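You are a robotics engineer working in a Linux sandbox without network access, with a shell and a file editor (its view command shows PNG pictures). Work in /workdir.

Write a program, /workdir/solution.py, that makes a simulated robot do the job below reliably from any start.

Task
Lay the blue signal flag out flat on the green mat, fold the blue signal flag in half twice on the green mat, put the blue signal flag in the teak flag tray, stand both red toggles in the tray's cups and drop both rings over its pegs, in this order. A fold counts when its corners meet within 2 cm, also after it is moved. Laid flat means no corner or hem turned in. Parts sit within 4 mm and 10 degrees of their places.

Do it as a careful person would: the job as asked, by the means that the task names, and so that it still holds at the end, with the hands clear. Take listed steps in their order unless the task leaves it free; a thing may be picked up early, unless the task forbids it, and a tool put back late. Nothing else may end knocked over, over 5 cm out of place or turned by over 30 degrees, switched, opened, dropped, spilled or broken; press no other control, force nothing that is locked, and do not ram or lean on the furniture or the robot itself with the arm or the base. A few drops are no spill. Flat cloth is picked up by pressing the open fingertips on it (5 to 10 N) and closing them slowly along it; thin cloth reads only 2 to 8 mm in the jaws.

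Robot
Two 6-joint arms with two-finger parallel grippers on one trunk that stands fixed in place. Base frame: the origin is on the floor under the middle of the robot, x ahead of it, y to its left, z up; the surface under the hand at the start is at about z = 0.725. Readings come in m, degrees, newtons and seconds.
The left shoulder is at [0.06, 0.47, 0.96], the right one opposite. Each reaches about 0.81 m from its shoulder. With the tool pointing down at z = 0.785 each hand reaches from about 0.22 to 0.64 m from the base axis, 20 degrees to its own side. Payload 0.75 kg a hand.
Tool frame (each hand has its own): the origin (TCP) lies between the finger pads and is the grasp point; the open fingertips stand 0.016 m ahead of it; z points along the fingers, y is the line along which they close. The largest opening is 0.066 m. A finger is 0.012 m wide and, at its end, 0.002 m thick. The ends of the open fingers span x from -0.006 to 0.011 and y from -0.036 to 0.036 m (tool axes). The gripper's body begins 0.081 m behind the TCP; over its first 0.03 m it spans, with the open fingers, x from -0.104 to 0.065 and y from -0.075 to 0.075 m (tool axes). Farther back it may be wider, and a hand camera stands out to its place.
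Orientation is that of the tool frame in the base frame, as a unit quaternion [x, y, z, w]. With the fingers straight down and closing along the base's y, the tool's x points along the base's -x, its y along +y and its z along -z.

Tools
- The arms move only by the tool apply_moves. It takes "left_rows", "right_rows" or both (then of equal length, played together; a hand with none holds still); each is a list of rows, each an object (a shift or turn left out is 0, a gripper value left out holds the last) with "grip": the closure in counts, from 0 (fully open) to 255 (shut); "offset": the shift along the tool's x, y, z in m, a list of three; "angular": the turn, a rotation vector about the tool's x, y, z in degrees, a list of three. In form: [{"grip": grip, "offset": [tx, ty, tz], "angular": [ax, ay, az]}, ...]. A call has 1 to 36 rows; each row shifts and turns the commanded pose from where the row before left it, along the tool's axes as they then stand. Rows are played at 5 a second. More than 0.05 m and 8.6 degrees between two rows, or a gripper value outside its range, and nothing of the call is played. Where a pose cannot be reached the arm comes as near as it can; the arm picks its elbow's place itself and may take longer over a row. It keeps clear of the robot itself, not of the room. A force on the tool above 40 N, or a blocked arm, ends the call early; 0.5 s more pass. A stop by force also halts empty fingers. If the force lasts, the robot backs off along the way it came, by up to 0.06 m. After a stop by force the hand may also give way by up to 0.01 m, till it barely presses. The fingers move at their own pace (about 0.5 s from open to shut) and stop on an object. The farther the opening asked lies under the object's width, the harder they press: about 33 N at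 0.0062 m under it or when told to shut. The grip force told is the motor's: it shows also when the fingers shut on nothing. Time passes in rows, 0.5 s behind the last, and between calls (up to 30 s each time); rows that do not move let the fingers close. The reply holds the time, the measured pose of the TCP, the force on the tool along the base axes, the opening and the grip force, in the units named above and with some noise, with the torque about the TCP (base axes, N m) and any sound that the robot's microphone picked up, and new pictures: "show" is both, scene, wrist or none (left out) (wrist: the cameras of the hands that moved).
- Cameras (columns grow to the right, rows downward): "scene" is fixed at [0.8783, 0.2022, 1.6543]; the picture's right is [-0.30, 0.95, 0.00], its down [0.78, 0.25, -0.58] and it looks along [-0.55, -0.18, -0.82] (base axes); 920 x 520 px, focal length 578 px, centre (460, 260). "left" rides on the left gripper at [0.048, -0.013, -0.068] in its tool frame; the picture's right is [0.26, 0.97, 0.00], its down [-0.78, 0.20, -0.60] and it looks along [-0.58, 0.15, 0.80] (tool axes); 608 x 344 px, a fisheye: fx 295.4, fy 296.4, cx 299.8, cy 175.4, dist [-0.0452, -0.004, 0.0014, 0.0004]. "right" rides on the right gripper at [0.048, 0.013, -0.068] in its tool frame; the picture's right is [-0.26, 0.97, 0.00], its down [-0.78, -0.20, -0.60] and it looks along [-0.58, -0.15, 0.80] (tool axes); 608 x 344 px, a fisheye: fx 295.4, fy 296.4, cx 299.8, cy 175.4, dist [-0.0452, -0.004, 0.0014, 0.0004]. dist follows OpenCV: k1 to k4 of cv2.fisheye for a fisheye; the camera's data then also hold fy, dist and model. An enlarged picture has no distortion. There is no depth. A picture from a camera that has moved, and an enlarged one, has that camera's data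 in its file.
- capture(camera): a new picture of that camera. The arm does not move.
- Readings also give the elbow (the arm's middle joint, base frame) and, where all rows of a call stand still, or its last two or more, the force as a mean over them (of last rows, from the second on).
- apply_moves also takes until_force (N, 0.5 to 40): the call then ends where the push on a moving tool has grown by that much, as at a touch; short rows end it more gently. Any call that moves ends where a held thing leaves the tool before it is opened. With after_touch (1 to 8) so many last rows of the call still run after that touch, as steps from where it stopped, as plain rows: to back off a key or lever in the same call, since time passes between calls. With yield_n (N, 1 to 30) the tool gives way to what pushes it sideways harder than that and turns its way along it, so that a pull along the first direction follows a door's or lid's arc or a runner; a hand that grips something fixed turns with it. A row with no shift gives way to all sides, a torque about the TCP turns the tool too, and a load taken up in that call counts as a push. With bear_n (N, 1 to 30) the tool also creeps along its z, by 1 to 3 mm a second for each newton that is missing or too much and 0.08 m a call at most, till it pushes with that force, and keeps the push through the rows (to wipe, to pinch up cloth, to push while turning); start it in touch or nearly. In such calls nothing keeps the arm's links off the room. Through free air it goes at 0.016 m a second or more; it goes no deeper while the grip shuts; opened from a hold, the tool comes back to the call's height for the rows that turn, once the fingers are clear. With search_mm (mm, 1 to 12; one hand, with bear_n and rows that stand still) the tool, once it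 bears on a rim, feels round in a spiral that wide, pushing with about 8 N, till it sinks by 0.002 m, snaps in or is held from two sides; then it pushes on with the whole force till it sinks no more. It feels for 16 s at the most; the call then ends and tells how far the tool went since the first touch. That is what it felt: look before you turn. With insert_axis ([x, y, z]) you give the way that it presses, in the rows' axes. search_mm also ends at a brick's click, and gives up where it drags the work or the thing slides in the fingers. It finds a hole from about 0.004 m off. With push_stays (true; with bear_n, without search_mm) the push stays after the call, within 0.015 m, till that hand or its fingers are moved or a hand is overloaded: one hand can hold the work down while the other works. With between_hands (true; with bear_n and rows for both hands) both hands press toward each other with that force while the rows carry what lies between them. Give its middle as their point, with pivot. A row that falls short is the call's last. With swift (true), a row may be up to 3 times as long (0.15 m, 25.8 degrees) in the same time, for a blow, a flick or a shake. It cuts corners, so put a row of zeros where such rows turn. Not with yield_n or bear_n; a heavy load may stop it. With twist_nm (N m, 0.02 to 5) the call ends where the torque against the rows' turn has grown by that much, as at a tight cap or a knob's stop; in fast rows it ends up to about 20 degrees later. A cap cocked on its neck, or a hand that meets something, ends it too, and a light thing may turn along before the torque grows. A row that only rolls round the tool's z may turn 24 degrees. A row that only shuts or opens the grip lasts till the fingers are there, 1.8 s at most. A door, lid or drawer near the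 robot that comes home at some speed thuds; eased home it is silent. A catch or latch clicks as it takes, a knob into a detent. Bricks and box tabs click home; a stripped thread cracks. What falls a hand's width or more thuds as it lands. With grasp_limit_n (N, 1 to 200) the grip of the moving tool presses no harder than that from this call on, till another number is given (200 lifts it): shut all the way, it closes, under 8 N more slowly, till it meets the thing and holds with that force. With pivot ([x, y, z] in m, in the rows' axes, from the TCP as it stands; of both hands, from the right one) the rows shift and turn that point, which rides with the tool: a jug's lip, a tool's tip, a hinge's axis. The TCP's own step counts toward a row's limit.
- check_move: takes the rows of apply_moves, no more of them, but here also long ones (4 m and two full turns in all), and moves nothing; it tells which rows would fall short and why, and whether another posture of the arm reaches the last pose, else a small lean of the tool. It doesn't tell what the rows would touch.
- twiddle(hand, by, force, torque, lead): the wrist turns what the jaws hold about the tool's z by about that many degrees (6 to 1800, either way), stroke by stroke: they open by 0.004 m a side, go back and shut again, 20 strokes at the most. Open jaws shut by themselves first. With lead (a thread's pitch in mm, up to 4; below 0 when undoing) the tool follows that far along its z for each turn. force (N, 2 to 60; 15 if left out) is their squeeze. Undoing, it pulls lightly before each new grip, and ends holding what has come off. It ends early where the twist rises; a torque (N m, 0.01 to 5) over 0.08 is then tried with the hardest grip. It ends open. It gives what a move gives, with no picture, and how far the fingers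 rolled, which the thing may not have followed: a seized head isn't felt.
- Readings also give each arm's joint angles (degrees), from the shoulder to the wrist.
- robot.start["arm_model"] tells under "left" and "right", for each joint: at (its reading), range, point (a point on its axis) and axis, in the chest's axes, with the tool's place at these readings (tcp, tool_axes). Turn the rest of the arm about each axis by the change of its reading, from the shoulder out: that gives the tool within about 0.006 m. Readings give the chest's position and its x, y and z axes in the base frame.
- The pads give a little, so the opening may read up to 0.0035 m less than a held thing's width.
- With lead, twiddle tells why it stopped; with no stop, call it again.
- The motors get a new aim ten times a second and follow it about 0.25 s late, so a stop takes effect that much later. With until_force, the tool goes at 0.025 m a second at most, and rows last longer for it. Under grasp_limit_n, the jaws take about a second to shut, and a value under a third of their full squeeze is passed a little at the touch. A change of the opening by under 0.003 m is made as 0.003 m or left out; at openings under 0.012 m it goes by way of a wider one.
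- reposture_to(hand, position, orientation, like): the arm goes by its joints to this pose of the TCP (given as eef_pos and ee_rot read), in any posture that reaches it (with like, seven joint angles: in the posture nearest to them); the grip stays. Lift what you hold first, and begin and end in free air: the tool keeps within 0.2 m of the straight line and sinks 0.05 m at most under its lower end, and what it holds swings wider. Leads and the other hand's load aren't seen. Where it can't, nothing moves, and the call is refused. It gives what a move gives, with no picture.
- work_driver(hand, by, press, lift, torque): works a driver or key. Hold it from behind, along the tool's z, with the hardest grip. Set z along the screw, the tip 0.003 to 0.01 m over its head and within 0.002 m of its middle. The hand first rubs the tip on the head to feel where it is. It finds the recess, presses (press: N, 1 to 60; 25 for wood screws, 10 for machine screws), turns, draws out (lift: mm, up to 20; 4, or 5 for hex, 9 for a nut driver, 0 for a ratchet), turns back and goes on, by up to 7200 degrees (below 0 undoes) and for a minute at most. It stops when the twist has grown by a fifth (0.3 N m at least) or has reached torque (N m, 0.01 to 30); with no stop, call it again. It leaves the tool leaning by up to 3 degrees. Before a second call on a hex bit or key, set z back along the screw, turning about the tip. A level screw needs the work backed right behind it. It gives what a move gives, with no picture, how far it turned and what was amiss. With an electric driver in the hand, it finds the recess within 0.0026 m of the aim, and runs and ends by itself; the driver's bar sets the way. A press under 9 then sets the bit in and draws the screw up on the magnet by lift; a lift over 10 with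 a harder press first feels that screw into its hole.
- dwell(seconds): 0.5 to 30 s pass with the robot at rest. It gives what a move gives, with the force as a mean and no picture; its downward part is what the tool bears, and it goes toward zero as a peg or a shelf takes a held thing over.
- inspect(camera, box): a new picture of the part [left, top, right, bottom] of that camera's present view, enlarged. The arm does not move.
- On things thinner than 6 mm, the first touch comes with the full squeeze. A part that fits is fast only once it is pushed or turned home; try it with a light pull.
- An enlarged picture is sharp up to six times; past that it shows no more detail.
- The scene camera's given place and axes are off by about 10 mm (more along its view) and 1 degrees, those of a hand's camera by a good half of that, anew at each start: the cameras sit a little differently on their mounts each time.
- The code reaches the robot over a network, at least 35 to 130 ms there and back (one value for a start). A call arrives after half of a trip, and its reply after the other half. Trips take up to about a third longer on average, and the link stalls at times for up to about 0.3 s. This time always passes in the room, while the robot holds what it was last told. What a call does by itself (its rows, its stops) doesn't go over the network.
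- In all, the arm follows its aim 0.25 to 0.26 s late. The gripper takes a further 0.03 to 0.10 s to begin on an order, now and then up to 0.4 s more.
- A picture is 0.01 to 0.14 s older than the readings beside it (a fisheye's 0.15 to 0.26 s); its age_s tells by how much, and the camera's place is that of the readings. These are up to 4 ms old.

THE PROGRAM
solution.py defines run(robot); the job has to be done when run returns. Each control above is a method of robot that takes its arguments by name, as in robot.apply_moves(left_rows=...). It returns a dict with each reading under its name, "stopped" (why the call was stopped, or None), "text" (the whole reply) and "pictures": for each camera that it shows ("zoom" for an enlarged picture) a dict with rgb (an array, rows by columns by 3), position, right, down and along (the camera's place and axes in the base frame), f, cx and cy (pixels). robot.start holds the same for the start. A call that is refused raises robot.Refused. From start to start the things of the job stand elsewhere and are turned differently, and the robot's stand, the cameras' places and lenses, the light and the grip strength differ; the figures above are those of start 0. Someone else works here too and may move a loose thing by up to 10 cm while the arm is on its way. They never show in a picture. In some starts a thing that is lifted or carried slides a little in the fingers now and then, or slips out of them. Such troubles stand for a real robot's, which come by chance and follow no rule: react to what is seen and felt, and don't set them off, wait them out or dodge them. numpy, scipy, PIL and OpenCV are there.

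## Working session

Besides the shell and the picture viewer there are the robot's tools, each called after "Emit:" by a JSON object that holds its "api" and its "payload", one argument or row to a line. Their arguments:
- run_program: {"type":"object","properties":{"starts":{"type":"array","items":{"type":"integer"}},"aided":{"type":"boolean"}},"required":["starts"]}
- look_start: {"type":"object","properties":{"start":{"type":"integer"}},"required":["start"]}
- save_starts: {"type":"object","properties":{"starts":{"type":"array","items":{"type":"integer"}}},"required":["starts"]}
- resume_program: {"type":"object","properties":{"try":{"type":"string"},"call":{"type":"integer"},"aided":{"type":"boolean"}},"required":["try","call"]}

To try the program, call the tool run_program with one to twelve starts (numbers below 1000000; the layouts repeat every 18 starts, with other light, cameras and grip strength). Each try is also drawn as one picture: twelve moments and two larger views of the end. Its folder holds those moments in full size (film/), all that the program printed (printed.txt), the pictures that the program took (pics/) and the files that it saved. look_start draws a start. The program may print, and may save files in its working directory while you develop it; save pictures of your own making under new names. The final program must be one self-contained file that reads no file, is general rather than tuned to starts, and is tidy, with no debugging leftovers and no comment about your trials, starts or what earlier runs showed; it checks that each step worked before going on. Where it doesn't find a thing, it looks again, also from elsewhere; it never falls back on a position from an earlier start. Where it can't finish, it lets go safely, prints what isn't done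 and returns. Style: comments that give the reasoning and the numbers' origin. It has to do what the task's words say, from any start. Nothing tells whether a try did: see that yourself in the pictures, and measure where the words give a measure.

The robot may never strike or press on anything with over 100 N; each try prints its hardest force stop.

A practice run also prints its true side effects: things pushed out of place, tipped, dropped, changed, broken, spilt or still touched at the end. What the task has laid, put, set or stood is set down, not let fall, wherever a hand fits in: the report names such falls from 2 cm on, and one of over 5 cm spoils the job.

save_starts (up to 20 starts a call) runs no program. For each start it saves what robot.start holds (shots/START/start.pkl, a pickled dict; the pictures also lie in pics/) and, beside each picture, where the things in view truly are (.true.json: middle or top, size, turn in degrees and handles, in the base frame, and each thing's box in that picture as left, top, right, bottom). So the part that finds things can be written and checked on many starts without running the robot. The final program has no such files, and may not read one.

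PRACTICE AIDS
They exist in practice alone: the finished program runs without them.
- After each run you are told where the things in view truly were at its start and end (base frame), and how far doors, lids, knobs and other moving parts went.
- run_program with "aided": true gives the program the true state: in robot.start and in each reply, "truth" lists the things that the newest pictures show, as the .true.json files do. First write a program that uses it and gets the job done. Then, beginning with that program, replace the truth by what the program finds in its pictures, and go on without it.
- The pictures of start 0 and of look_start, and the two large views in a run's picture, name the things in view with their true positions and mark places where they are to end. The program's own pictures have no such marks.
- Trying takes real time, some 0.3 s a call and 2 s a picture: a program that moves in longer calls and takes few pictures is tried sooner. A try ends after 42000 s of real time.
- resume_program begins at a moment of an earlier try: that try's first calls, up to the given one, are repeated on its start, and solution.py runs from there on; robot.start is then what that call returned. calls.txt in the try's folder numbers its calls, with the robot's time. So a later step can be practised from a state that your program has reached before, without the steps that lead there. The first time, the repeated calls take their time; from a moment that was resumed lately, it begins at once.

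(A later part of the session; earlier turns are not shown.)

View /workdir/dev/m.png

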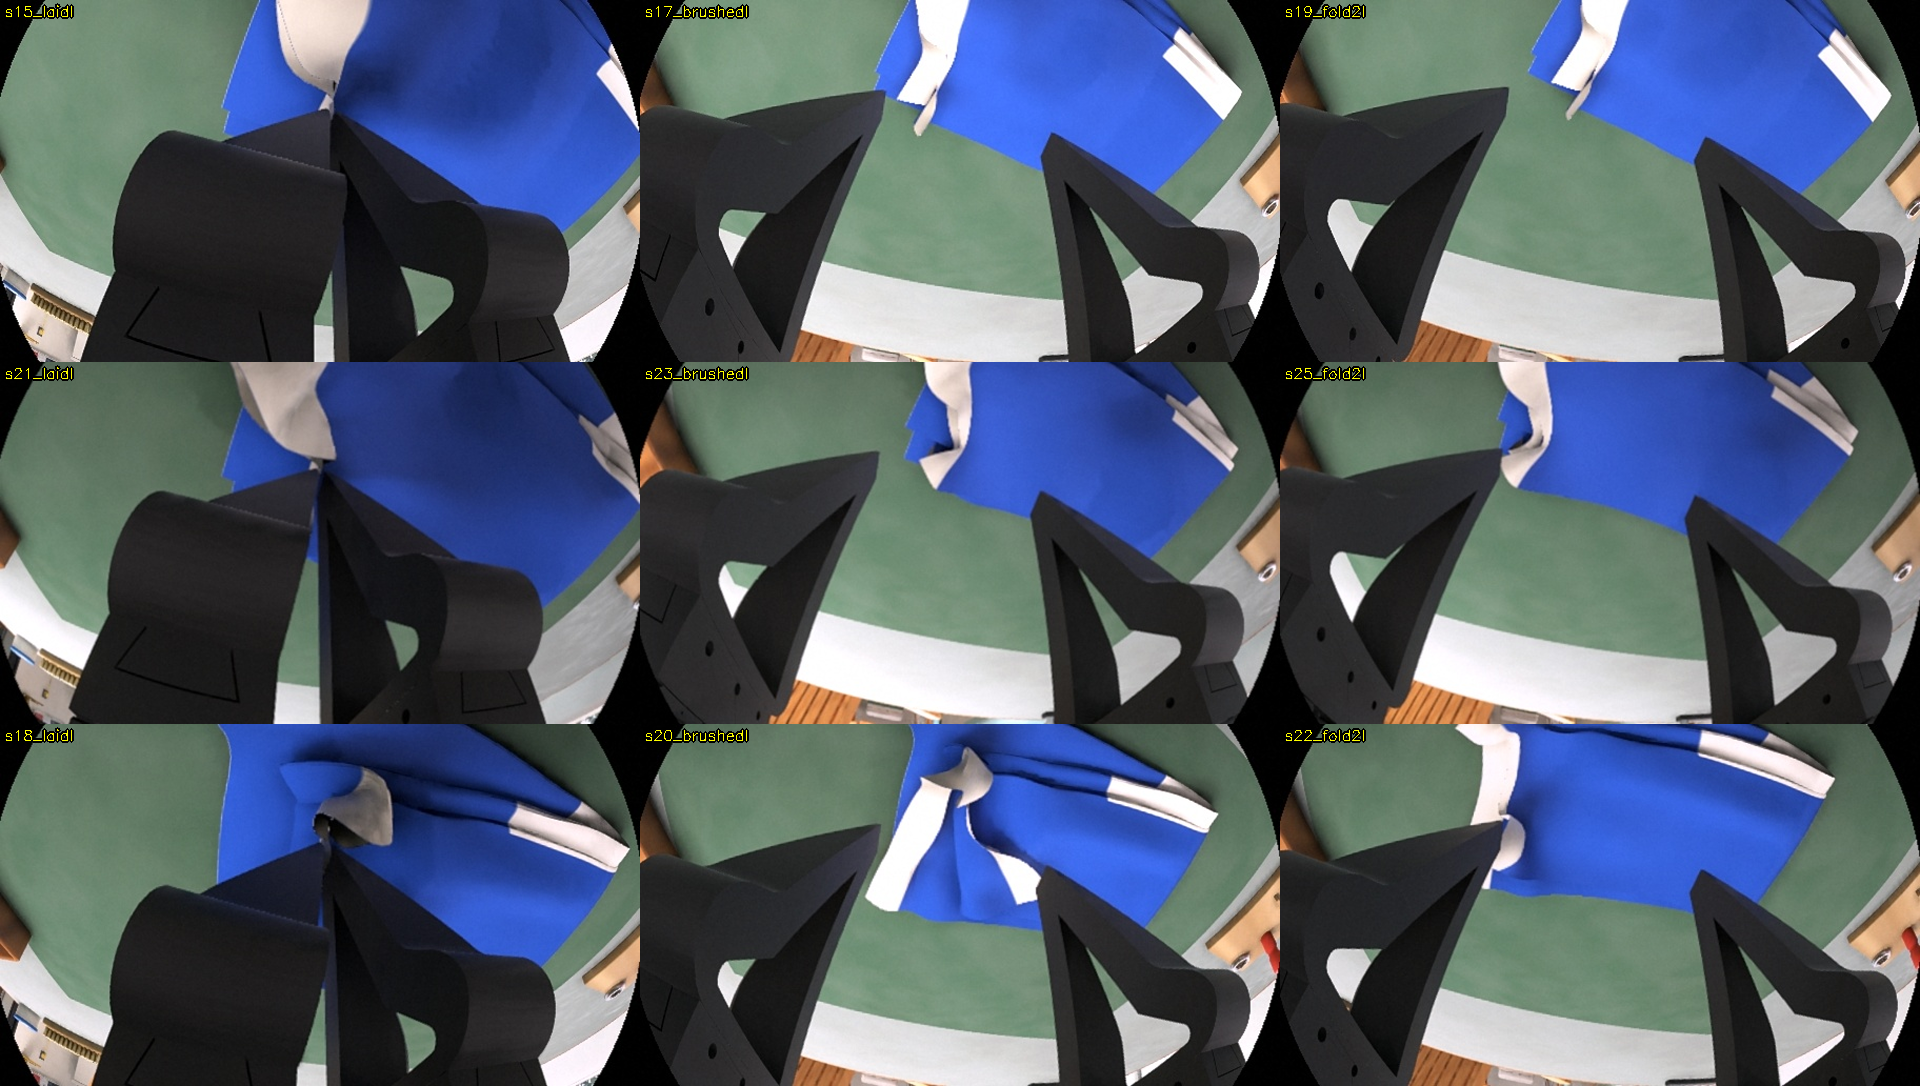

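```bash
cd /workdir; ls; ls src dev; wc -l src/*.py dev/*.py; ls runs | tail -30
```

```text
dev
pics
runs
shots
solution.py
src
start0
dev:
__pycache__
an12.py
beam.py
build.py
cal1.pkl
cal1.py
cal2.py
cal3.py
cal4.py
cal5.py
carve.py
col.py
devtools.py
fake.py
gaps.sh
hull.npy
last.sh
layouts.png
layouts.py
m.png
m1.png
mont.py
plan2.py
r12.npy
replay.py
sheet.py
sheet0.png
sheet1.png
sheet2.png
sol.py
stiff.py
stiff2.py
vis.py
x1.py
x10.py
x11.py
x12.py
x13.py
x14.py
x2.py
x3.py
x4.py
x5.py
x6.py
x7.py
x8.py
x9.py
xcommon.py
xlib.py

src:
00_head.py
10_geom.py
20_arm.py
25_clear.py
30_calib.py
40_touch.py
    18 src/00_head.py
   215 src/10_geom.py
   238 src/20_arm.py
    36 src/25_clear.py
   183 src/30_calib.py
   102 src/40_touch.py
    25 dev/an12.py
    16 dev/beam.py
     7 dev/build.py
    14 dev/cal1.py
    36 dev/cal2.py
    15 dev/cal3.py
    20 dev/cal4.py
    19 dev/cal5.py
    29 dev/carve.py
    10 dev/col.py
    32 dev/devtools.py
    32 dev/fake.py
    21 dev/layouts.py
    17 dev/mont.py
    15 dev/plan2.py
     9 dev/replay.py
    13 dev/sheet.py
   802 dev/sol.py
    23 dev/stiff.py
    21 dev/stiff2.py
    65 dev/vis.py
    11 dev/x1.py
    88 dev/x10.py
    54 dev/x11.py
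    58 dev/x12.py
    66 dev/x13.py
    63 dev/x14.py
    24 dev/x2.py
    73 dev/x3.py
    73 dev/x4.py
    29 dev/x5.py
   114 dev/x6.py
    88 dev/x7.py
    76 dev/x8.py
    59 dev/x9.py
   116 dev/xcommon.py
    65 dev/xlib.py
  3090 total
015_start180
015_start198
015_start36
015_start54
015_start72
015_start90
016_start0
016_start108
016_start126
016_start144
016_start162
016_start18
016_start180
016_start198
016_start36
016_start54
016_start72
016_start90
017_start0
017_start108
017_start126
017_start144
017_start162
017_start18
017_start180
017_start198
017_start36
017_start54
017_start72
017_start90
```

```bash
cd /workdir; cat src/00_head.py src/10_geom.py
```

```text
"""Spread and fold the signal flag, stow it in the tray, then stow toggles and rings."""
import itertools

import cv2
import numpy as np
from scipy import ndimage
from scipy.optimize import least_squares
from scipy.spatial.transform import Rotation

TABLE = 0.725                      # height of the table top, from the job sheet
MAT = np.array([0.38, 0.46])       # the green mat, measured: depth and width
TIP = 0.016                        # the fingertips stand this far ahead of the TCP
JAW = 0.066                        # largest opening
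UP = np.array([0.0, 0.0, 1.0])


class Trouble(Exception):
    """A step did not work and the program has no further way to try it."""
# ---------------------------------------------------------------- geometry

def unit(v):
    v = np.asarray(v, float)
    return v / (np.linalg.norm(v, axis=-1, keepdims=True) + 1e-12)


def turn(rotvec):
    return cv2.Rodrigues(np.asarray(rotvec, float))[0]


def rotvec(R):
    return Rotation.from_matrix(R).as_rotvec()


def frame(R, p):
    T = np.eye(4)
    T[:3, :3], T[:3, 3] = R, p
    return T


def inverse(T):
    return frame(T[:3, :3].T, -T[:3, :3].T @ T[:3, 3])


def apply(T, points):
    return np.asarray(points, float) @ T[:3, :3].T + T[:3, 3]


def nudge(six):
    """A small rigid motion: rotation vector, then shift."""
    return frame(turn(six[:3]), six[3:])


def shifted(T, shift):
    return frame(T[:3, :3], T[:3, 3] + shift)


def between(A, B, s):
    """The pose a share s of the way from A to B."""
    R = A[:3, :3] @ turn(s * rotvec(A[:3, :3].T @ B[:3, :3]))
    return frame(R, (1 - s) * A[:3, 3] + s * B[:3, 3])


def heading(degrees):
    a = np.radians(degrees)
    return np.array([np.cos(a), np.sin(a), 0.0])


def bearing(v):
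    return np.degrees(np.arctan2(v[1], v[0]))


def wrapped(degrees, period=360.0):
    return (degrees + period / 2) % period - period / 2


def at(xy, z):
    return np.array([xy[0], xy[1], z], float)


def attitude(yaw, lean=0.0, roll=0.0):
    """Tool axes for fingers that point down and lean toward the bearing yaw.

    The jaws close square to that bearing, and the hand camera looks along it.
    """
    fingers_down = np.diag([-1.0, 1.0, -1.0])
    return Rotation.from_euler("ZYX", [yaw, -lean, roll], degrees=True).as_matrix() @ fingers_down


def tips_at(point, R):
    """The tool pose that puts the middle of the fingertips on a point."""
    return frame(R, np.asarray(point, float) - TIP * R[:, 2])


def tips_of(T):
    return T[:3, 3] + TIP * T[:3, 2]


# ---------------------------------------------------------------- pictures

class View:
    """A picture with its lens and the camera's calibrated pose."""

    def __init__(self, picture, owner, joints=None):
        self.rgb = (np.asarray(picture["rgb"]) * owner.balance).astype(np.float32)
        self.focal = np.array([picture["f"], picture.get("fy", picture["f"])])
        self.centre = np.array([picture["cx"], picture["cy"]]) - 0.5
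        self.dist = picture["dist"] if picture.get("model") == "fisheye" else None
        u, _, v = np.linalg.svd(np.array([picture[k] for k in ("right", "down", "along")]).T)
        self.told = frame(u @ v, picture["position"])
        self.owner, self.joints = owner, joints
        self.place()

    def place(self):
        self.pose = self.owner.camera_pose(self.told, self.joints)
        self.eye = self.pose[:3, 3]

    def _bend(self, angle):
        return 1 + sum(k * angle ** (2 * i + 2) for i, k in enumerate(self.dist))

    def own_rays(self, pixels):
        xy = (np.asarray(pixels, float) - self.centre) / self.focal
        if self.dist is None:
            return unit(np.concatenate([xy, np.ones_like(xy[..., :1])], -1))
        angle = bent = np.linalg.norm(xy, axis=-1, keepdims=True)
        for _ in range(8):
            angle = bent / self._bend(angle)
        return np.concatenate([unit(xy) * np.sin(angle), np.cos(angle)], -1)

    def rays(self, pixels):
        return self.own_rays(pixels) @ self.pose[:3, :3].T

    def on_level(self, pixels, z):
        d = self.rays(pixels)
        return self.eye + d * (z - self.eye[2]) / np.minimum(d[..., 2:], -1e-3)

    def pixels(self, points):
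        c = apply(inverse(self.pose), points)
        if self.dist is None:
            return c[..., :2] / np.maximum(c[..., 2:], 1e-3) * self.focal + self.centre
        angle = np.arctan2(np.linalg.norm(c[..., :2], axis=-1, keepdims=True), c[..., 2:])
        return unit(c[..., :2]) * angle * self._bend(angle) * self.focal + self.centre

    def shows(self, points, margin=0):
        p = self.pixels(points)
        size = np.array(self.rgb.shape[1::-1])
        return np.all((p >= margin) & (p <= size - 1 - margin), axis=-1)


class Plan:
    """A picture redrawn as seen from straight above, on the level z."""

    def __init__(self, view, middle, half, z, step=0.001):
        self.step, self.z = step, z
        self.origin = np.asarray(middle[:2], float) - half
        n = np.round(2 * np.broadcast_to(half, 2) / step).astype(int) + 1
        grid = np.stack(np.meshgrid(np.arange(n[0]), np.arange(n[1])), -1)
        self.points = self.world(grid)
        p = view.pixels(self.points).astype(np.float32)
        self.rgb = cv2.remap(view.rgb, p[..., 0], p[..., 1], cv2.INTER_LINEAR)

    def world(self, cells):
        xy = np.asarray(cells, float) * self.step + self.origin
        return np.concatenate([xy, np.full_like(xy[..., :1], self.z)], -1)

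    def cells(self, points):
        return (np.asarray(points, float)[..., :2] - self.origin) / self.step


def sample(image, pixels):
    """Bilinear values of an image at pixel positions."""
    where = [pixels[..., 1], pixels[..., 0]]
    if image.ndim == 2:
        return ndimage.map_coordinates(image, where, order=1, mode="nearest")
    return np.stack([sample(image[..., k], pixels) for k in range(image.shape[2])], -1)


def smooth(rgb, sigma=1.0):
    return cv2.GaussianBlur(rgb.astype(np.float32), (0, 0), sigma)


def edges(grey, least):
    """Sub-pixel edge points of a smooth image, with normals toward the brighter side."""
    gx, gy = cv2.Sobel(grey, cv2.CV_32F, 1, 0) / 8, cv2.Sobel(grey, cv2.CV_32F, 0, 1) / 8
    slope = np.hypot(gx, gy)
    v, u = np.nonzero(slope > least)
    p, n, here = np.c_[u, v].astype(float), unit(np.c_[gx[v, u], gy[v, u]]), slope[v, u]
    a, b = sample(slope, p - n), sample(slope, p + n)
    crest = (here >= a) & (here > b)
    p += n * (0.5 * (a - b) / np.minimum(a + b - 2 * here, -1e-6))[:, None]
    return p[crest], n[crest]


def blobs(mask, least=1):
    """The connected parts of a mask with at least so many pixels, largest first."""
    _, labels, stats, _ = cv2.connectedComponentsWithStats(mask.astype(np.uint8))
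    area = stats[:, cv2.CC_STAT_AREA]
    return [labels == i for i in np.argsort(-area) if i > 0 and area[i] >= least]


def disc(radius):
    return cv2.getStructuringElement(cv2.MORPH_ELLIPSE, (2 * radius + 1, 2 * radius + 1))


def opened(mask, radius):
    return cv2.morphologyEx(mask.astype(np.uint8), cv2.MORPH_OPEN, disc(radius)) > 0


def closed(mask, radius):
    return cv2.morphologyEx(mask.astype(np.uint8), cv2.MORPH_CLOSE, disc(radius)) > 0


def grown(mask, radius):
    return cv2.dilate(mask.astype(np.uint8), disc(radius)) > 0


def channels(rgb):
    return np.moveaxis(np.asarray(rgb, np.float32) + 1, -1, 0)


# Colours are told by ratios of the channels, which hold under any brightness.
def is_green(rgb):
    r, g, b = channels(rgb)
    return (g > 1.15 * r) & (g > 1.08 * b) & (g > 30)


def is_blue(rgb):
    r, g, b = channels(rgb)
    return (b > 1.9 * r) & (b > 1.5 * g) & (b > 40)


def is_red(rgb):
    r, g, b = channels(rgb)
    return (r > 2.0 * g) & (r > 1.8 * b) & (g < 1.45 * b + 6) & (r > 50)
```

```bash
cd /workdir; cat src/20_arm.py src/25_clear.py
```

```text
# ---------------------------------------------------------------- arms and cameras

HAND = 0.2      # from the wrist's centre to the TCP, as in the arm model
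# How far each joint trails its command through friction, measured in free air.
STICTION = np.radians([0.17, 0.9, 0.5, 0.3, 0.5, 0.35])
# The torque per radian of lead, from how far the hand gives under a known push.
STIFFNESS = np.array([200.0, 200.0, 170.0, 30.0, 45.0, 30.0])


class SceneCamera:
    name = "scene"

    def __init__(self):
        self.mount, self.balance = np.zeros(6), np.ones(3)

    def camera_pose(self, told, joints):
        return told @ nudge(self.mount)


class Arm:
    """One arm: its kinematics, its calibration and the pose last commanded.

    The readings come from the motors, so the true pose is that of joints which
    stand off by small constant angles. All callers work in true poses.
    """

    def __init__(self, name, start):
        self.name, self.side = name, 1 if name == "left" else -1
        model = start["arm_model"][name]
        self.real = [j for j, axis in enumerate(model["axis"]) if np.any(axis)]
        chest = frame(np.array(start["chest axes"]).T, start["chest position"])
        self.axes = unit(np.array(model["axis"])[self.real] @ chest[:3, :3].T)
        self.points = apply(chest, np.array(model["point"])[self.real])
        self.zero = np.radians(model["at"])[self.real]
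        self.limits = np.radians(model["range"])[self.real]
        u, _, v = np.linalg.svd(np.array(model["tool_axes"]).T)
        self.home = chest @ frame(u @ v, model["tcp"])
        self.shoulder = self.points[1]
        self.offsets, self.mount, self.balance = np.zeros(6), np.zeros(6), np.ones(3)
        self.joints = self.zero
        self.read(start)
        self.command, self.grip, self.push = self.joints, 0.0, np.zeros(3)

    def read(self, reply):
        def get(key):
            return reply[f"{self.name}_{key}"]
        self.told = frame(Rotation.from_quat(get("ee_rot")).as_matrix(), get("eef_pos"))
        # The pose is read more finely than the joint angles, so these are refined from it.
        self.joints = self.solve(self.told, np.radians(get("joint angles"))[self.real])[0]
        self.width, self.force = get("grip_width"), np.array(get("ft_force"))

    def chain(self, q):
        """Tool pose, joint axes and a point on each axis at the joint angles q."""
        T, axes, points = np.eye(4), [], []
        for axis, point, angle in zip(self.axes, self.points, q - self.zero):
            axes.append(T[:3, :3] @ axis)
            points.append(T[:3, :3] @ point + T[:3, 3])
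            R = turn(axis * angle)
            T = T @ frame(R, point - R @ point)
        return T @ self.home, np.array(axes), np.array(points)

    def solve(self, goal, q=None):
        """Joint angles for a tool pose by damped Newton steps, and whether they reach it."""
        q = np.array(self.joints if q is None else q)
        for _ in range(60):
            T, axes, points = self.chain(q)
            # The hand's length weighs turns against shifts.
            miss = np.r_[goal[:3, 3] - T[:3, 3], HAND * rotvec(goal[:3, :3] @ T[:3, :3].T)]
            if np.linalg.norm(miss) < 5e-5:
                return q, True
            J = np.c_[np.cross(axes, T[:3, 3] - points), HAND * axes].T
            step = np.linalg.solve(J.T @ J + 1e-5 * np.eye(6), J.T @ miss)
            q = np.clip(q + step * min(1, 0.3 / np.abs(step).max()), *self.limits.T)
        return q, False

    def posture(self, goal):
        """The usual joint angles (elbow up, wrist bent down) for a pose, or None."""
        azimuth = self.outward(goal[:3, 3] - HAND * goal[:3, 2])
        roll = wrapped(bearing(goal[:3, 1]) - 90 - azimuth)
        q, reached = self.solve(goal, np.radians([-self.side * azimuth, 20, 100, 0, 60,
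                                                  self.side * roll]))
        return q if reached else None

    def error(self, q):
        """What turns a pose as read at the joint angles q into the true one."""
        return self.chain(q + self.offsets)[0] @ inverse(self.chain(q)[0])

    def camera_pose(self, told, joints):
        return self.error(joints) @ told @ nudge(self.mount)

    @property
    def pose(self):
        return self.chain(self.joints + self.offsets)[0]

    def outward(self, point):
        return bearing(np.asarray(point)[:2] - self.shoulder[:2])

    def stretch(self, goal):
        """Distance from shoulder to wrist; the arm is straight at 0.606 m."""
        return np.linalg.norm(goal[:3, 3] - HAND * goal[:3, 2] - self.shoulder)

    def line(self, goals, counts):
        """Joint angles (as read) along straight lines through true poses."""
        q, last, track = self.joints + self.offsets, self.pose, []
        for goal, n in zip(goals, counts):
            for i in range(n):
                q = self.solve(between(last, goal, (i + 1) / n), q)[0]
                track.append(q - self.offsets)
            last = goal
        return track

    def bend(self, q, force):
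        """The lead of each joint that makes the fingertips push with this force."""
        T, axes, points = self.chain(q)
        return np.cross(axes, tips_of(T) - points) @ force / STIFFNESS

    def commands(self, track, push):
        """Joint commands for a track: each joint is led by as much as friction holds it back.

        The push of the fingertips changes to the new one over the first rows.
        """
        lead = self.command - self.joints - self.bend(self.joints, self.push)
        last, out = self.joints, []
        for i, q in enumerate(track):
            lead = np.clip(lead + 6 * (q - last), -STICTION, STICTION)
            share = min(1, (i + 1) / min(len(track), 3))
            out.append(q + lead + self.bend(q, self.push + share * (push - self.push)))
            last = q
        self.push = push
        return out

    def reckon(self, track):
        """Correct the command, which the robot does not report, after a move in free air.

        Pressing and stops shift it, but a joint that has just moved trails it by its stiction.
        """
        lead = self.command - self.joints
        lately = track[-1] - track[max(len(track) - 4, 0)]
        lead = np.where(np.abs(lately) > 1.5 * STICTION, np.sign(lately) * STICTION, lead)
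        self.command = self.joints + np.clip(lead, -2 * STICTION, 2 * STICTION)


class Rig:
    """Both arms and the three cameras behind the robot's calls."""

    def __init__(self, robot):
        self.robot = robot
        self.left, self.right = self.arms = [Arm(n, robot.start) for n in ("left", "right")]
        self.scene = SceneCamera()
        self.reply = robot.start

    def look(self, camera, box=None):
        if box is None:
            picture = self.robot.capture(camera=camera.name)["pictures"][camera.name]
        else:
            box = [int(round(b)) for b in box]
            picture = self.robot.inspect(camera=camera.name, box=box)["pictures"]["zoom"]
        return View(picture, camera, getattr(camera, "joints", None))

    def play(self, commands, grips=None, **options):
        """Send each arm through its list of joint commands, one row each."""
        rows = {arm: [] for arm in commands}
        for k in range(len(next(iter(commands.values())))):
            ends = {arm: (arm.chain(arm.command)[0], arm.chain(c[k])[0]) for arm, c in commands.items()}
            # A row may shift by 0.05 m and turn by 8.6 degrees; swift ones by three times that.
            scale = 3 if options.get("swift") else 1
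            n = max(count_rows(A, B, 0.049 * scale, 0.148 * scale) for A, B in ends.values())
            for arm, (A, B) in ends.items():
                arm.command = commands[arm][k]
                for i in range(n):
                    step = inverse(between(A, B, i / n)) @ between(A, B, (i + 1) / n)
                    rows[arm].append({"offset": step[:3, 3].round(6).tolist(),
                                      "angular": np.degrees(rotvec(step[:3, :3])).round(4).tolist()})
                    if grips and arm in grips:
                        arm.grip = rows[arm][-1]["grip"] = float(grips[arm][k])
        for first in range(0, len(rows[arm]), 36):
            part = {a.name + "_rows": r[first:first + 36] for a, r in rows.items()}
            self.reply = self.robot.apply_moves(**part, **options)
            for arm in self.arms:
                arm.read(self.reply)
            if self.reply["stopped"]:
                for arm in commands:
                    arm.command = arm.joints
                break
        return self.reply

    def run(self, tracks, rest=0, free=True, jaws=None, push=None, **options):
        """Follow joint tracks, while the jaws go evenly to the given openings."""
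        count = len(next(iter(tracks.values())))
        grips = {arm: np.linspace(arm.grip, 255 * (1 - width / JAW), count + 1)[1:]
                 for arm, width in (jaws or {}).items()}
        commands = {arm: arm.commands(track, push[arm] if push else np.zeros(3))
                    for arm, track in tracks.items()}
        starts = {arm: arm.joints for arm in tracks}
        reply = self.play({arm: c + c[-1:] * rest for arm, c in commands.items()},
                          {arm: np.r_[g, [g[-1]] * rest] for arm, g in grips.items()}, **options)
        if free and not push and not reply["stopped"] and "bear_n" not in options:
            for arm, track in tracks.items():
                arm.reckon([starts[arm]] + track)
        return reply

    def move(self, paths, speed=0.15, **options):
        """Move on straight lines through true poses, the arms in step; speed is in m/s."""
        paths = {arm: p if isinstance(p, list) else [p] for arm, p in paths.items()}
        counts = np.max([[count_rows(A, B, speed / 5, 0.13) for A, B in zip([arm.pose] + p, p)]
                         for arm, p in paths.items()], axis=0)
        return self.run({arm: arm.line(p, counts) for arm, p in paths.items()}, **options)

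    def settle(self, goals, within=0.001, tries=6, level=False):
        """Work off what is left between the hands and their goals; level: sideways only."""
        for _ in range(tries):
            commands = {}
            for arm, goal in goals.items():
                miss = (tips_of(goal) - tips_of(arm.pose)) * [1, 1, 0.3 if level else 1]
                twist = rotvec(goal[:3, :3] @ arm.pose[:3, :3].T)
                if np.linalg.norm(miss) > within or np.linalg.norm(twist) > 0.02:
                    step = arm.line([goal], [1])[0] - arm.joints
                    lead = arm.command - arm.joints
                    # A joint that has to turn back is first freed of most of its old lead.
                    back = (np.abs(step) > 0.15 * STICTION) & (lead * np.sign(step) < 0.5 * STICTION)
                    lead = np.where(back, 0.5 * STICTION * np.sign(step), lead)
                    commands[arm] = [arm.joints + lead + step]
            if not commands:
                return True
            self.play(commands)
        return False

    def hold(self, arms, rows, jaws=None, **options):
        """Stand still for so many rows, while the jaws go to the given openings."""
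        grips = {arm: np.linspace(arm.grip, 255 * (1 - width / JAW), rows + 1)[1:]
                 for arm, width in (jaws or {}).items()}
        return self.play({arm: [arm.command] * rows for arm in arms}, grips, **options)


def count_rows(A, B, shift, twist):
    """How many rows lead from one pose to another within these steps."""
    return int(np.ceil(max(np.linalg.norm(B[:3, 3] - A[:3, 3]) / shift,
                           np.linalg.norm(rotvec(A[:3, :3].T @ B[:3, :3])) / twist, 1)))
# ---------------------------------------------------------------- reach and clearance

PLATFORM = np.array([0.18, 0.835])     # front and top of the robot's own platform, as pictured
# The hand as boxes (low corner, high corner) in tool axes, measured in pictures:
# rail, body and wrist, stalk, the box on it, and the camera.
HAND_BOXES = np.array([
    [[-0.028, -0.076, -0.100], [0.028, 0.076, -0.074]],
    [[-0.030, -0.028, -0.225], [0.030, 0.028, -0.074]],
    [[-0.070, -0.020, -0.140], [-0.030, 0.020, -0.100]],
    [[-0.110, -0.026, -0.138], [-0.064, 0.026, -0.094]],
    [[0.028, -0.026, -0.094], [0.063, 0.026, -0.066]]])


def finger_points(opening):
    """Points along the edges of both fingers, which widen and thicken from tip to root."""
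    return np.array([[0.0025 + sx * (0.006 + 0.022 * s), sy * (opening / 2 + t * (0.002 + 0.025 * s)),
                      TIP - 0.075 * s]
                     for s in np.linspace(0, 1, 9) for sx in (-1, 1) for sy in (-1, 1) for t in (0, 1)])


BODY_POINTS = np.array([low + share * (high - low) for low, high in HAND_BOXES
                        for share in itertools.product(np.linspace(0, 1, 4), repeat=3)])


def platform_gap(T):
    p = apply(T, BODY_POINTS)
    return np.maximum(p[:, 0] - PLATFORM[0], p[:, 2] - PLATFORM[1]).min()


def hand_gap(A, B):
    """The least distance between the bodies of two hands."""
    def one_way(T):
        p = apply(T, BODY_POINTS)[:, None]
        out = np.maximum(HAND_BOXES[:, 0] - p, p - HAND_BOXES[:, 1])
        return np.linalg.norm(np.maximum(out, 0), axis=-1).min()
    return min(one_way(inverse(A) @ B), one_way(inverse(B) @ A))
```

```bash
cd /workdir; cat src/30_calib.py src/40_touch.py
```

```text
# ---------------------------------------------------------------- calibration on the mat

# The corner of each open fingertip that is nearest to the hand camera, in tool axes.
TIP_CORNERS = np.array([[0.0085, -0.0334, TIP], [0.0085, 0.0334, TIP]])


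class Mat:
    """The mat's rectangle: middle x, y and turn. Its axes are ahead and to the left."""

    def __init__(self, x, y, yaw):
        self.place = np.array([x, y, yaw], float)

    @property
    def pose(self):
        return frame(turn(UP * self.place[2]), at(self.place, TABLE))

    @property
    def corners(self):
        signs = np.array([[-1, -1], [1, -1], [1, 1], [-1, 1]])
        return apply(self.pose, np.c_[signs * MAT / 2, np.zeros(4)])


def find_mat(view):
    """The mat as the smallest rectangle round its green, or None."""
    plan = Plan(view, (0.5, 0.0), np.array([0.35, 0.6]), TABLE, 0.003)
    rgb = smooth(plan.rgb)
    parts = blobs(closed(opened(is_green(rgb), 1) | is_blue(rgb), 3))
    if not parts:
        return None
    green = plan.points[parts[0] & is_green(rgb)][:, :2].astype(np.float32)
    if len(green) < 1000:
        return None
    middle, size, angle = cv2.minAreaRect(green)
    if np.abs(np.sort(size) - MAT).max() > 0.06:
        return None
    return Mat(*middle, np.radians(wrapped(angle + (90 if size[0] > size[1] else 0), 180)))


class MatEdges:
    """The points of one picture where green borders on the grey table."""

    def __init__(self, view):
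        self.view = view
        rgb = smooth(view.rgb)
        p, n = edges(rgb[..., 0] + rgb[..., 2], 5)
        inside, outside = sample(rgb, p - 3.5 * n) + 1, sample(rgb, p + 3.5 * n) + 1
        # The table is 1.44 times as bright as the mat in green, and a further 1.23 and
        # 1.19 times in red and blue, whatever the camera's colour cast.
        gain = outside / inside
        gain[:, ::2] /= gain[:, 1:2]
        keep = np.all(np.abs(gain - [1.24, 1.46, 1.19]) < [0.11, 0.22, 0.08], axis=1)
        self.p, self.n, self.table = p[keep][::3], n[keep][::3], outside[keep][::3]
        self.rays = view.own_rays(self.p)
        self.side = np.full(len(self.p), -1)

    def angles(self, corners):
        """The angle by which each point's ray misses each side of the mat."""
        a = apply(inverse(self.view.pose), corners)
        return self.rays @ unit(np.cross(a, np.roll(a, -1, 0))).T

    def match(self, corners, tolerance):
        """Give each point the side of the mat that it runs along, if it is near enough."""
        here, out, along = (self.view.on_level(self.p + d, TABLE)
                            for d in (0, self.n, self.n[:, ::-1] * [-1, 1]))
        sides = np.roll(corners, -1, 0) - corners
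        reach = (here @ sides.T - np.sum(corners * sides, 1)) / np.sum(sides ** 2, 1)
        fits = ((np.abs(unit(along - here) @ unit(sides).T) > 0.93) & (np.abs(reach - 0.5) < 0.6)
                & ((out - here) @ np.cross(sides, UP).T > 0))
        miss = np.where(fits, np.abs(self.angles(corners)), np.inf)
        self.side = np.where(miss.min(1, initial=np.inf) < tolerance, miss.argmin(1), -1)

    def misses(self, corners):
        used = self.side >= 0
        return self.angles(corners)[used, self.side[used]] * 300       # in pixels of a hand camera


def fit_line(points):
    """A line through 2-D points as (normal, offset)."""
    middle = points.mean(0)
    normal = np.linalg.svd(points - middle, full_matrices=False)[2][1]
    return normal, normal @ middle


def find_fingertips(views):
    """Pixels of the two fingertip corners, and the mask of the open fingers.

    Over pictures from several poses only the fingers stay black throughout.
    """
    value = smooth(np.max([v.rgb for v in views], axis=0).max(2), 0.8)
    dark, light = np.percentile(value, 15), np.percentile(value[:100, 200:400], 10)
    black = value < (dark + light) / 2
    rim, normal = edges(value, 8)
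    rim = rim[sample(value, rim - 3 * normal) < (dark + light) / 2]
    tips = []
    # The fingers reach in from both sides; their corners are the extremes up and inward.
    for inward, columns in ((1, slice(120, 300)), (-1, slice(300, 490))):
        window = np.zeros_like(black)
        window[:, columns] = opened(black, 1)[:, columns]
        fingers = blobs(window, 2000)
        if not fingers:
            return None, black
        p = np.argwhere(fingers[0])[:, ::-1]
        way = unit([0.6 * inward, -1])
        corner = p[np.argmax(p @ way)]
        off = rim - corner
        near = np.abs(np.linalg.norm(off, axis=1) - 9) < 5
        flank = off @ [way[1], -way[0]] > 0
        if min(np.sum(near & flank), np.sum(near & ~flank)) < 5:
            return None, black
        normals, offsets = zip(fit_line(rim[near & flank]), fit_line(rim[near & ~flank]))
        tips.append(np.linalg.solve(normals, offsets))
    return np.array(tips), black


def adjust(rig, mat, seen, fingertips):
    """Fit the mat's place, the joint offsets and the camera mounts to all that was seen."""
    # Each unknown with how far it is expected to be off (m and radians); the
    # figures for joints and mounts follow the robot's data sheet.
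    hand_mount = [0.012] * 3 + [0.006] * 3
    unknowns = [(mat, "place", [1.0] * 3), (rig.scene, "mount", [0.02] * 3 + [0.012] * 3)]
    for arm in rig.arms:
        unknowns += [(arm, "offsets", [0.015] * 3 + [0.04] * 3), (arm, "mount", hand_mount)]
    spread = np.concatenate([s for _, _, s in unknowns])
    guess = np.r_[mat.place, np.zeros(len(spread) - 3)]

    def misses(x):
        rest = x * spread + guess
        for owner, name, s in unknowns:
            setattr(owner, name, rest[:len(s)])
            rest = rest[len(s):]
        corners, out = mat.corners, [x]
        for e in seen:
            e.view.place()
            # Play in the joints moves a whole picture, so its points count as a few only.
            out.append(e.misses(corners) * 0.5)
        for view, tool, pixels in fingertips:
            camera = inverse(tool) @ view.told @ nudge(view.owner.mount)
            ahead = unit(apply(inverse(camera), TIP_CORNERS))
            out.append(np.tile((ahead - view.own_rays(pixels)).ravel() * 300, 4))
        return np.concatenate(out)

    x = (np.concatenate([getattr(o, n) for o, n, _ in unknowns]) - guess) / spread
    for tolerance in (0.16, 0.06, 0.02, 0.008):
        misses(x)
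        for e in seen:
            e.match(mat.corners, tolerance)
        x = least_squares(misses, x, loss="soft_l1", x_scale="jac", max_nfev=12).x
    misses(x)


# Poses from which the left hand looks at the mat (the right one mirrors them):
# x, y from the mat's middle line, z, yaw, lean, roll. They differ in every joint,
# so that each joint's offset shows, and they span the places where the hand works.
CALIBRATION_POSES = [
    (0.32, 0.17, 1.00, -10, -15, 0),
    (0.29, 0.16, 0.85, 20, -5, -15),
    (0.30, 0.20, 0.84, -40, 20, 5),
    (0.42, 0.18, 0.85, -125, 0, 0),
    (0.42, 0.21, 0.96, -95, -10, -10),
    (0.45, 0.36, 0.90, -115, 5, 15),
    (0.30, 0.38, 0.85, -65, 10, -10),
]


def calibrate(rig):
    """Find the mat, and with it the true poses of both hands and of all cameras."""
    scene = View(rig.robot.start["pictures"]["scene"], rig.scene)
    mat = find_mat(scene)
    seen, fingertips = [MatEdges(scene)], []
    for x, y, z, yaw, lean, roll in CALIBRATION_POSES:
        poses = {arm: frame(attitude(arm.side * yaw, lean, arm.side * roll),
                            [x, mat.place[1] + arm.side * y, z]) for arm in rig.arms}
        reply = rig.move(poses, 0.23, rest=2, show="wrist")
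        seen += [MatEdges(View(reply["pictures"][arm.name], arm, arm.joints)) for arm in rig.arms]
    for arm in rig.arms:
        views = [e.view for e in seen if e.view.owner is arm]
        pixels, arm.fingers = find_fingertips(views)
        fingertips.append((views[-1], arm.told, pixels))
    adjust(rig, mat, seen, fingertips)
    for camera in [rig.scene] + rig.arms:
        table = np.vstack([e.table[e.side >= 0] for e in seen if e.view.owner is camera])
        camera.balance = np.median(table[:, 1:2] / table, axis=0)
    return mat
# ---------------------------------------------------------------- handling cloth

def lifted(poses, height):
    return {arm: shifted(T, UP * height) for arm, T in poses.items()}


def resting(T):
    """The pose raised so that the lowest edge of leaning fingertips is where their middle was."""
    return shifted(T, -UP * min(x * T[2, 0] for x in (-0.0035, 0.0085)))


def press(rig, goals, force, opening=JAW, clear=0.005, within=0.0012):
    """Set the fingertips down on their goals, from so far above, and bear on them."""
    goals = {arm: resting(T) for arm, T in goals.items()}
    rig.move(lifted(goals, clear + 0.025), 0.2, jaws={arm: opening for arm in goals})
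    rig.move(lifted(goals, clear), 0.05, free=False)
    logarm(rig,'down',lifted(goals,clear))
    rig.settle(lifted(goals, clear), within, tries=3, level=True)
    rig.move(lifted(goals, 0.0005), 0.03, free=False)
    logarm(rig,'touch',goals)
    bear(rig, {arm: force for arm in goals})
    logarm(rig,'bear',goals)


def bear(rig, forces):
    """Push straight down until each hand feels its force."""
    asked = dict(forces)
    for _ in range(4):
        rig.run({arm: [arm.joints] * 2 for arm in forces}, rest=1,
                push={arm: -UP * f for arm, f in asked.items()})
        # On the way down the joints' friction adds about 2 N to the reading.
        felt = {arm: arm.force[2] - 2.0 for arm in forces}
        log('   felt',[round(f,1) for f in felt.values()],[round(f,1) for f in asked.values()])
        if all(-0.2 < felt[arm] / f - 1 < 0.7 for arm, f in forces.items()):
            return
        for arm, f in forces.items():
            asked[arm] = np.clip(asked[arm] + 0.5 * (f - felt[arm]), 0.6 * f, 1.6 * f)


def slope(arm):
    """How far the line between the fingertips is off level, in radians."""
    return np.arcsin(arm.pose[2, 1])


def levelling(arm, aim=0.0):
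    """The command that brings the slope to its aim by the wrist alone and leaves it at ease."""
    T, axes, _ = arm.chain(arm.joints + arm.offsets)
    step = np.linalg.solve(axes[3:].T, (aim - slope(arm)) * unit(np.cross(T[:3, 1], UP)))
    lead = step + STICTION[3:] * np.clip(step / 0.003, -1, 1)
    return np.r_[arm.command[:3], (arm.joints + arm.bend(arm.joints, arm.push))[3:] + lead]


def stroke(rig, arms, openings, force, aims=None):
    """Slide the bearing fingertips through these openings, in stages, levelling as they go."""
    for stage in openings:
        for _ in range(3):
            commands = {arm: [levelling(arm, aims[arm] if aims else 0.0)] * len(stage) for arm in arms}
            reply = rig.play(commands, {arm: [255 * (1 - w / JAW) for w in stage] for arm in arms})
            log('   stroke',stage,[f"{a.name[0]} {np.degrees(slope(a)):.2f} z{(tips_of(a.pose)[2]-TABLE)*1000:.1f} F{a.force[2]:.0f} w{a.width*1000:.1f}" for a in arms],(reply['stopped'] or '')[:60])
            if not reply["stopped"]:
                break
            # The cloth creeping under the pads can read as a slip, which ends the call and the push.
            for arm in arms:
                arm.push = np.zeros(3)
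            stage = stage[-1:] if len(stage) < 3 else [w for w in stage if w < max(a.width for a in arms)] or stage[-1:]
            bear(rig, {arm: force for arm in arms})


SHUTTING = [[JAW], [0.060], [0.053], [0.043], [0.03, 0.016, 0, 0]]


def pinch(rig, arms, force, aims=None):
    """Shut the jaws along the cloth. Steps of 12 mm are slow enough and keep the grip firm."""
    stroke(rig, arms, SHUTTING, force, aims)


def drag(rig, goals, force, speed=0.05):
    """Slide the bearing fingertips to new places; the cloth goes with them."""
    ways = {arm: (tips_of(T) - tips_of(arm.pose)) * [1, 1, 0] for arm, T in goals.items()}
    push = {arm: force * (0.5 * d / (np.linalg.norm(d) + 0.004) - UP) for arm, d in ways.items()}
    rig.move({arm: tips_at(at(tips_of(T), tips_of(arm.pose)[2]), T[:3, :3])
              for arm, T in goals.items()}, speed, push=push)
    logarm(rig,'drag',goals)


class Bar:
    """The hands that hold one fold, moved as if they were joined by a bar."""

    def __init__(self, poses, way):
        self.poses, self.way = poses, way
        self.middle = at(np.mean([tips_of(T) for T in poses.values()], axis=0), TABLE)

    def at(self, xy, height, swing=0.0, tilt=0.0, lean=0.0):
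        """Poses with the bar swung about the vertical, and the fingers tilted to trail."""
        R = turn(UP * np.radians(swing)) @ turn(np.cross(UP, self.way) * np.radians(tilt))
        move = frame(R, at(xy, TABLE + height)) @ frame(np.eye(3), -self.middle)
        more = turn([0, -np.radians(lean), 0])
        return {arm: move @ tips_at(tips_of(T), T[:3, :3] @ more) for arm, T in self.poses.items()}

    def path(self, stations):
        poses = [self.at(*s) for s in stations]
        return {arm: [p[arm] for p in poses] for arm in self.poses}
```

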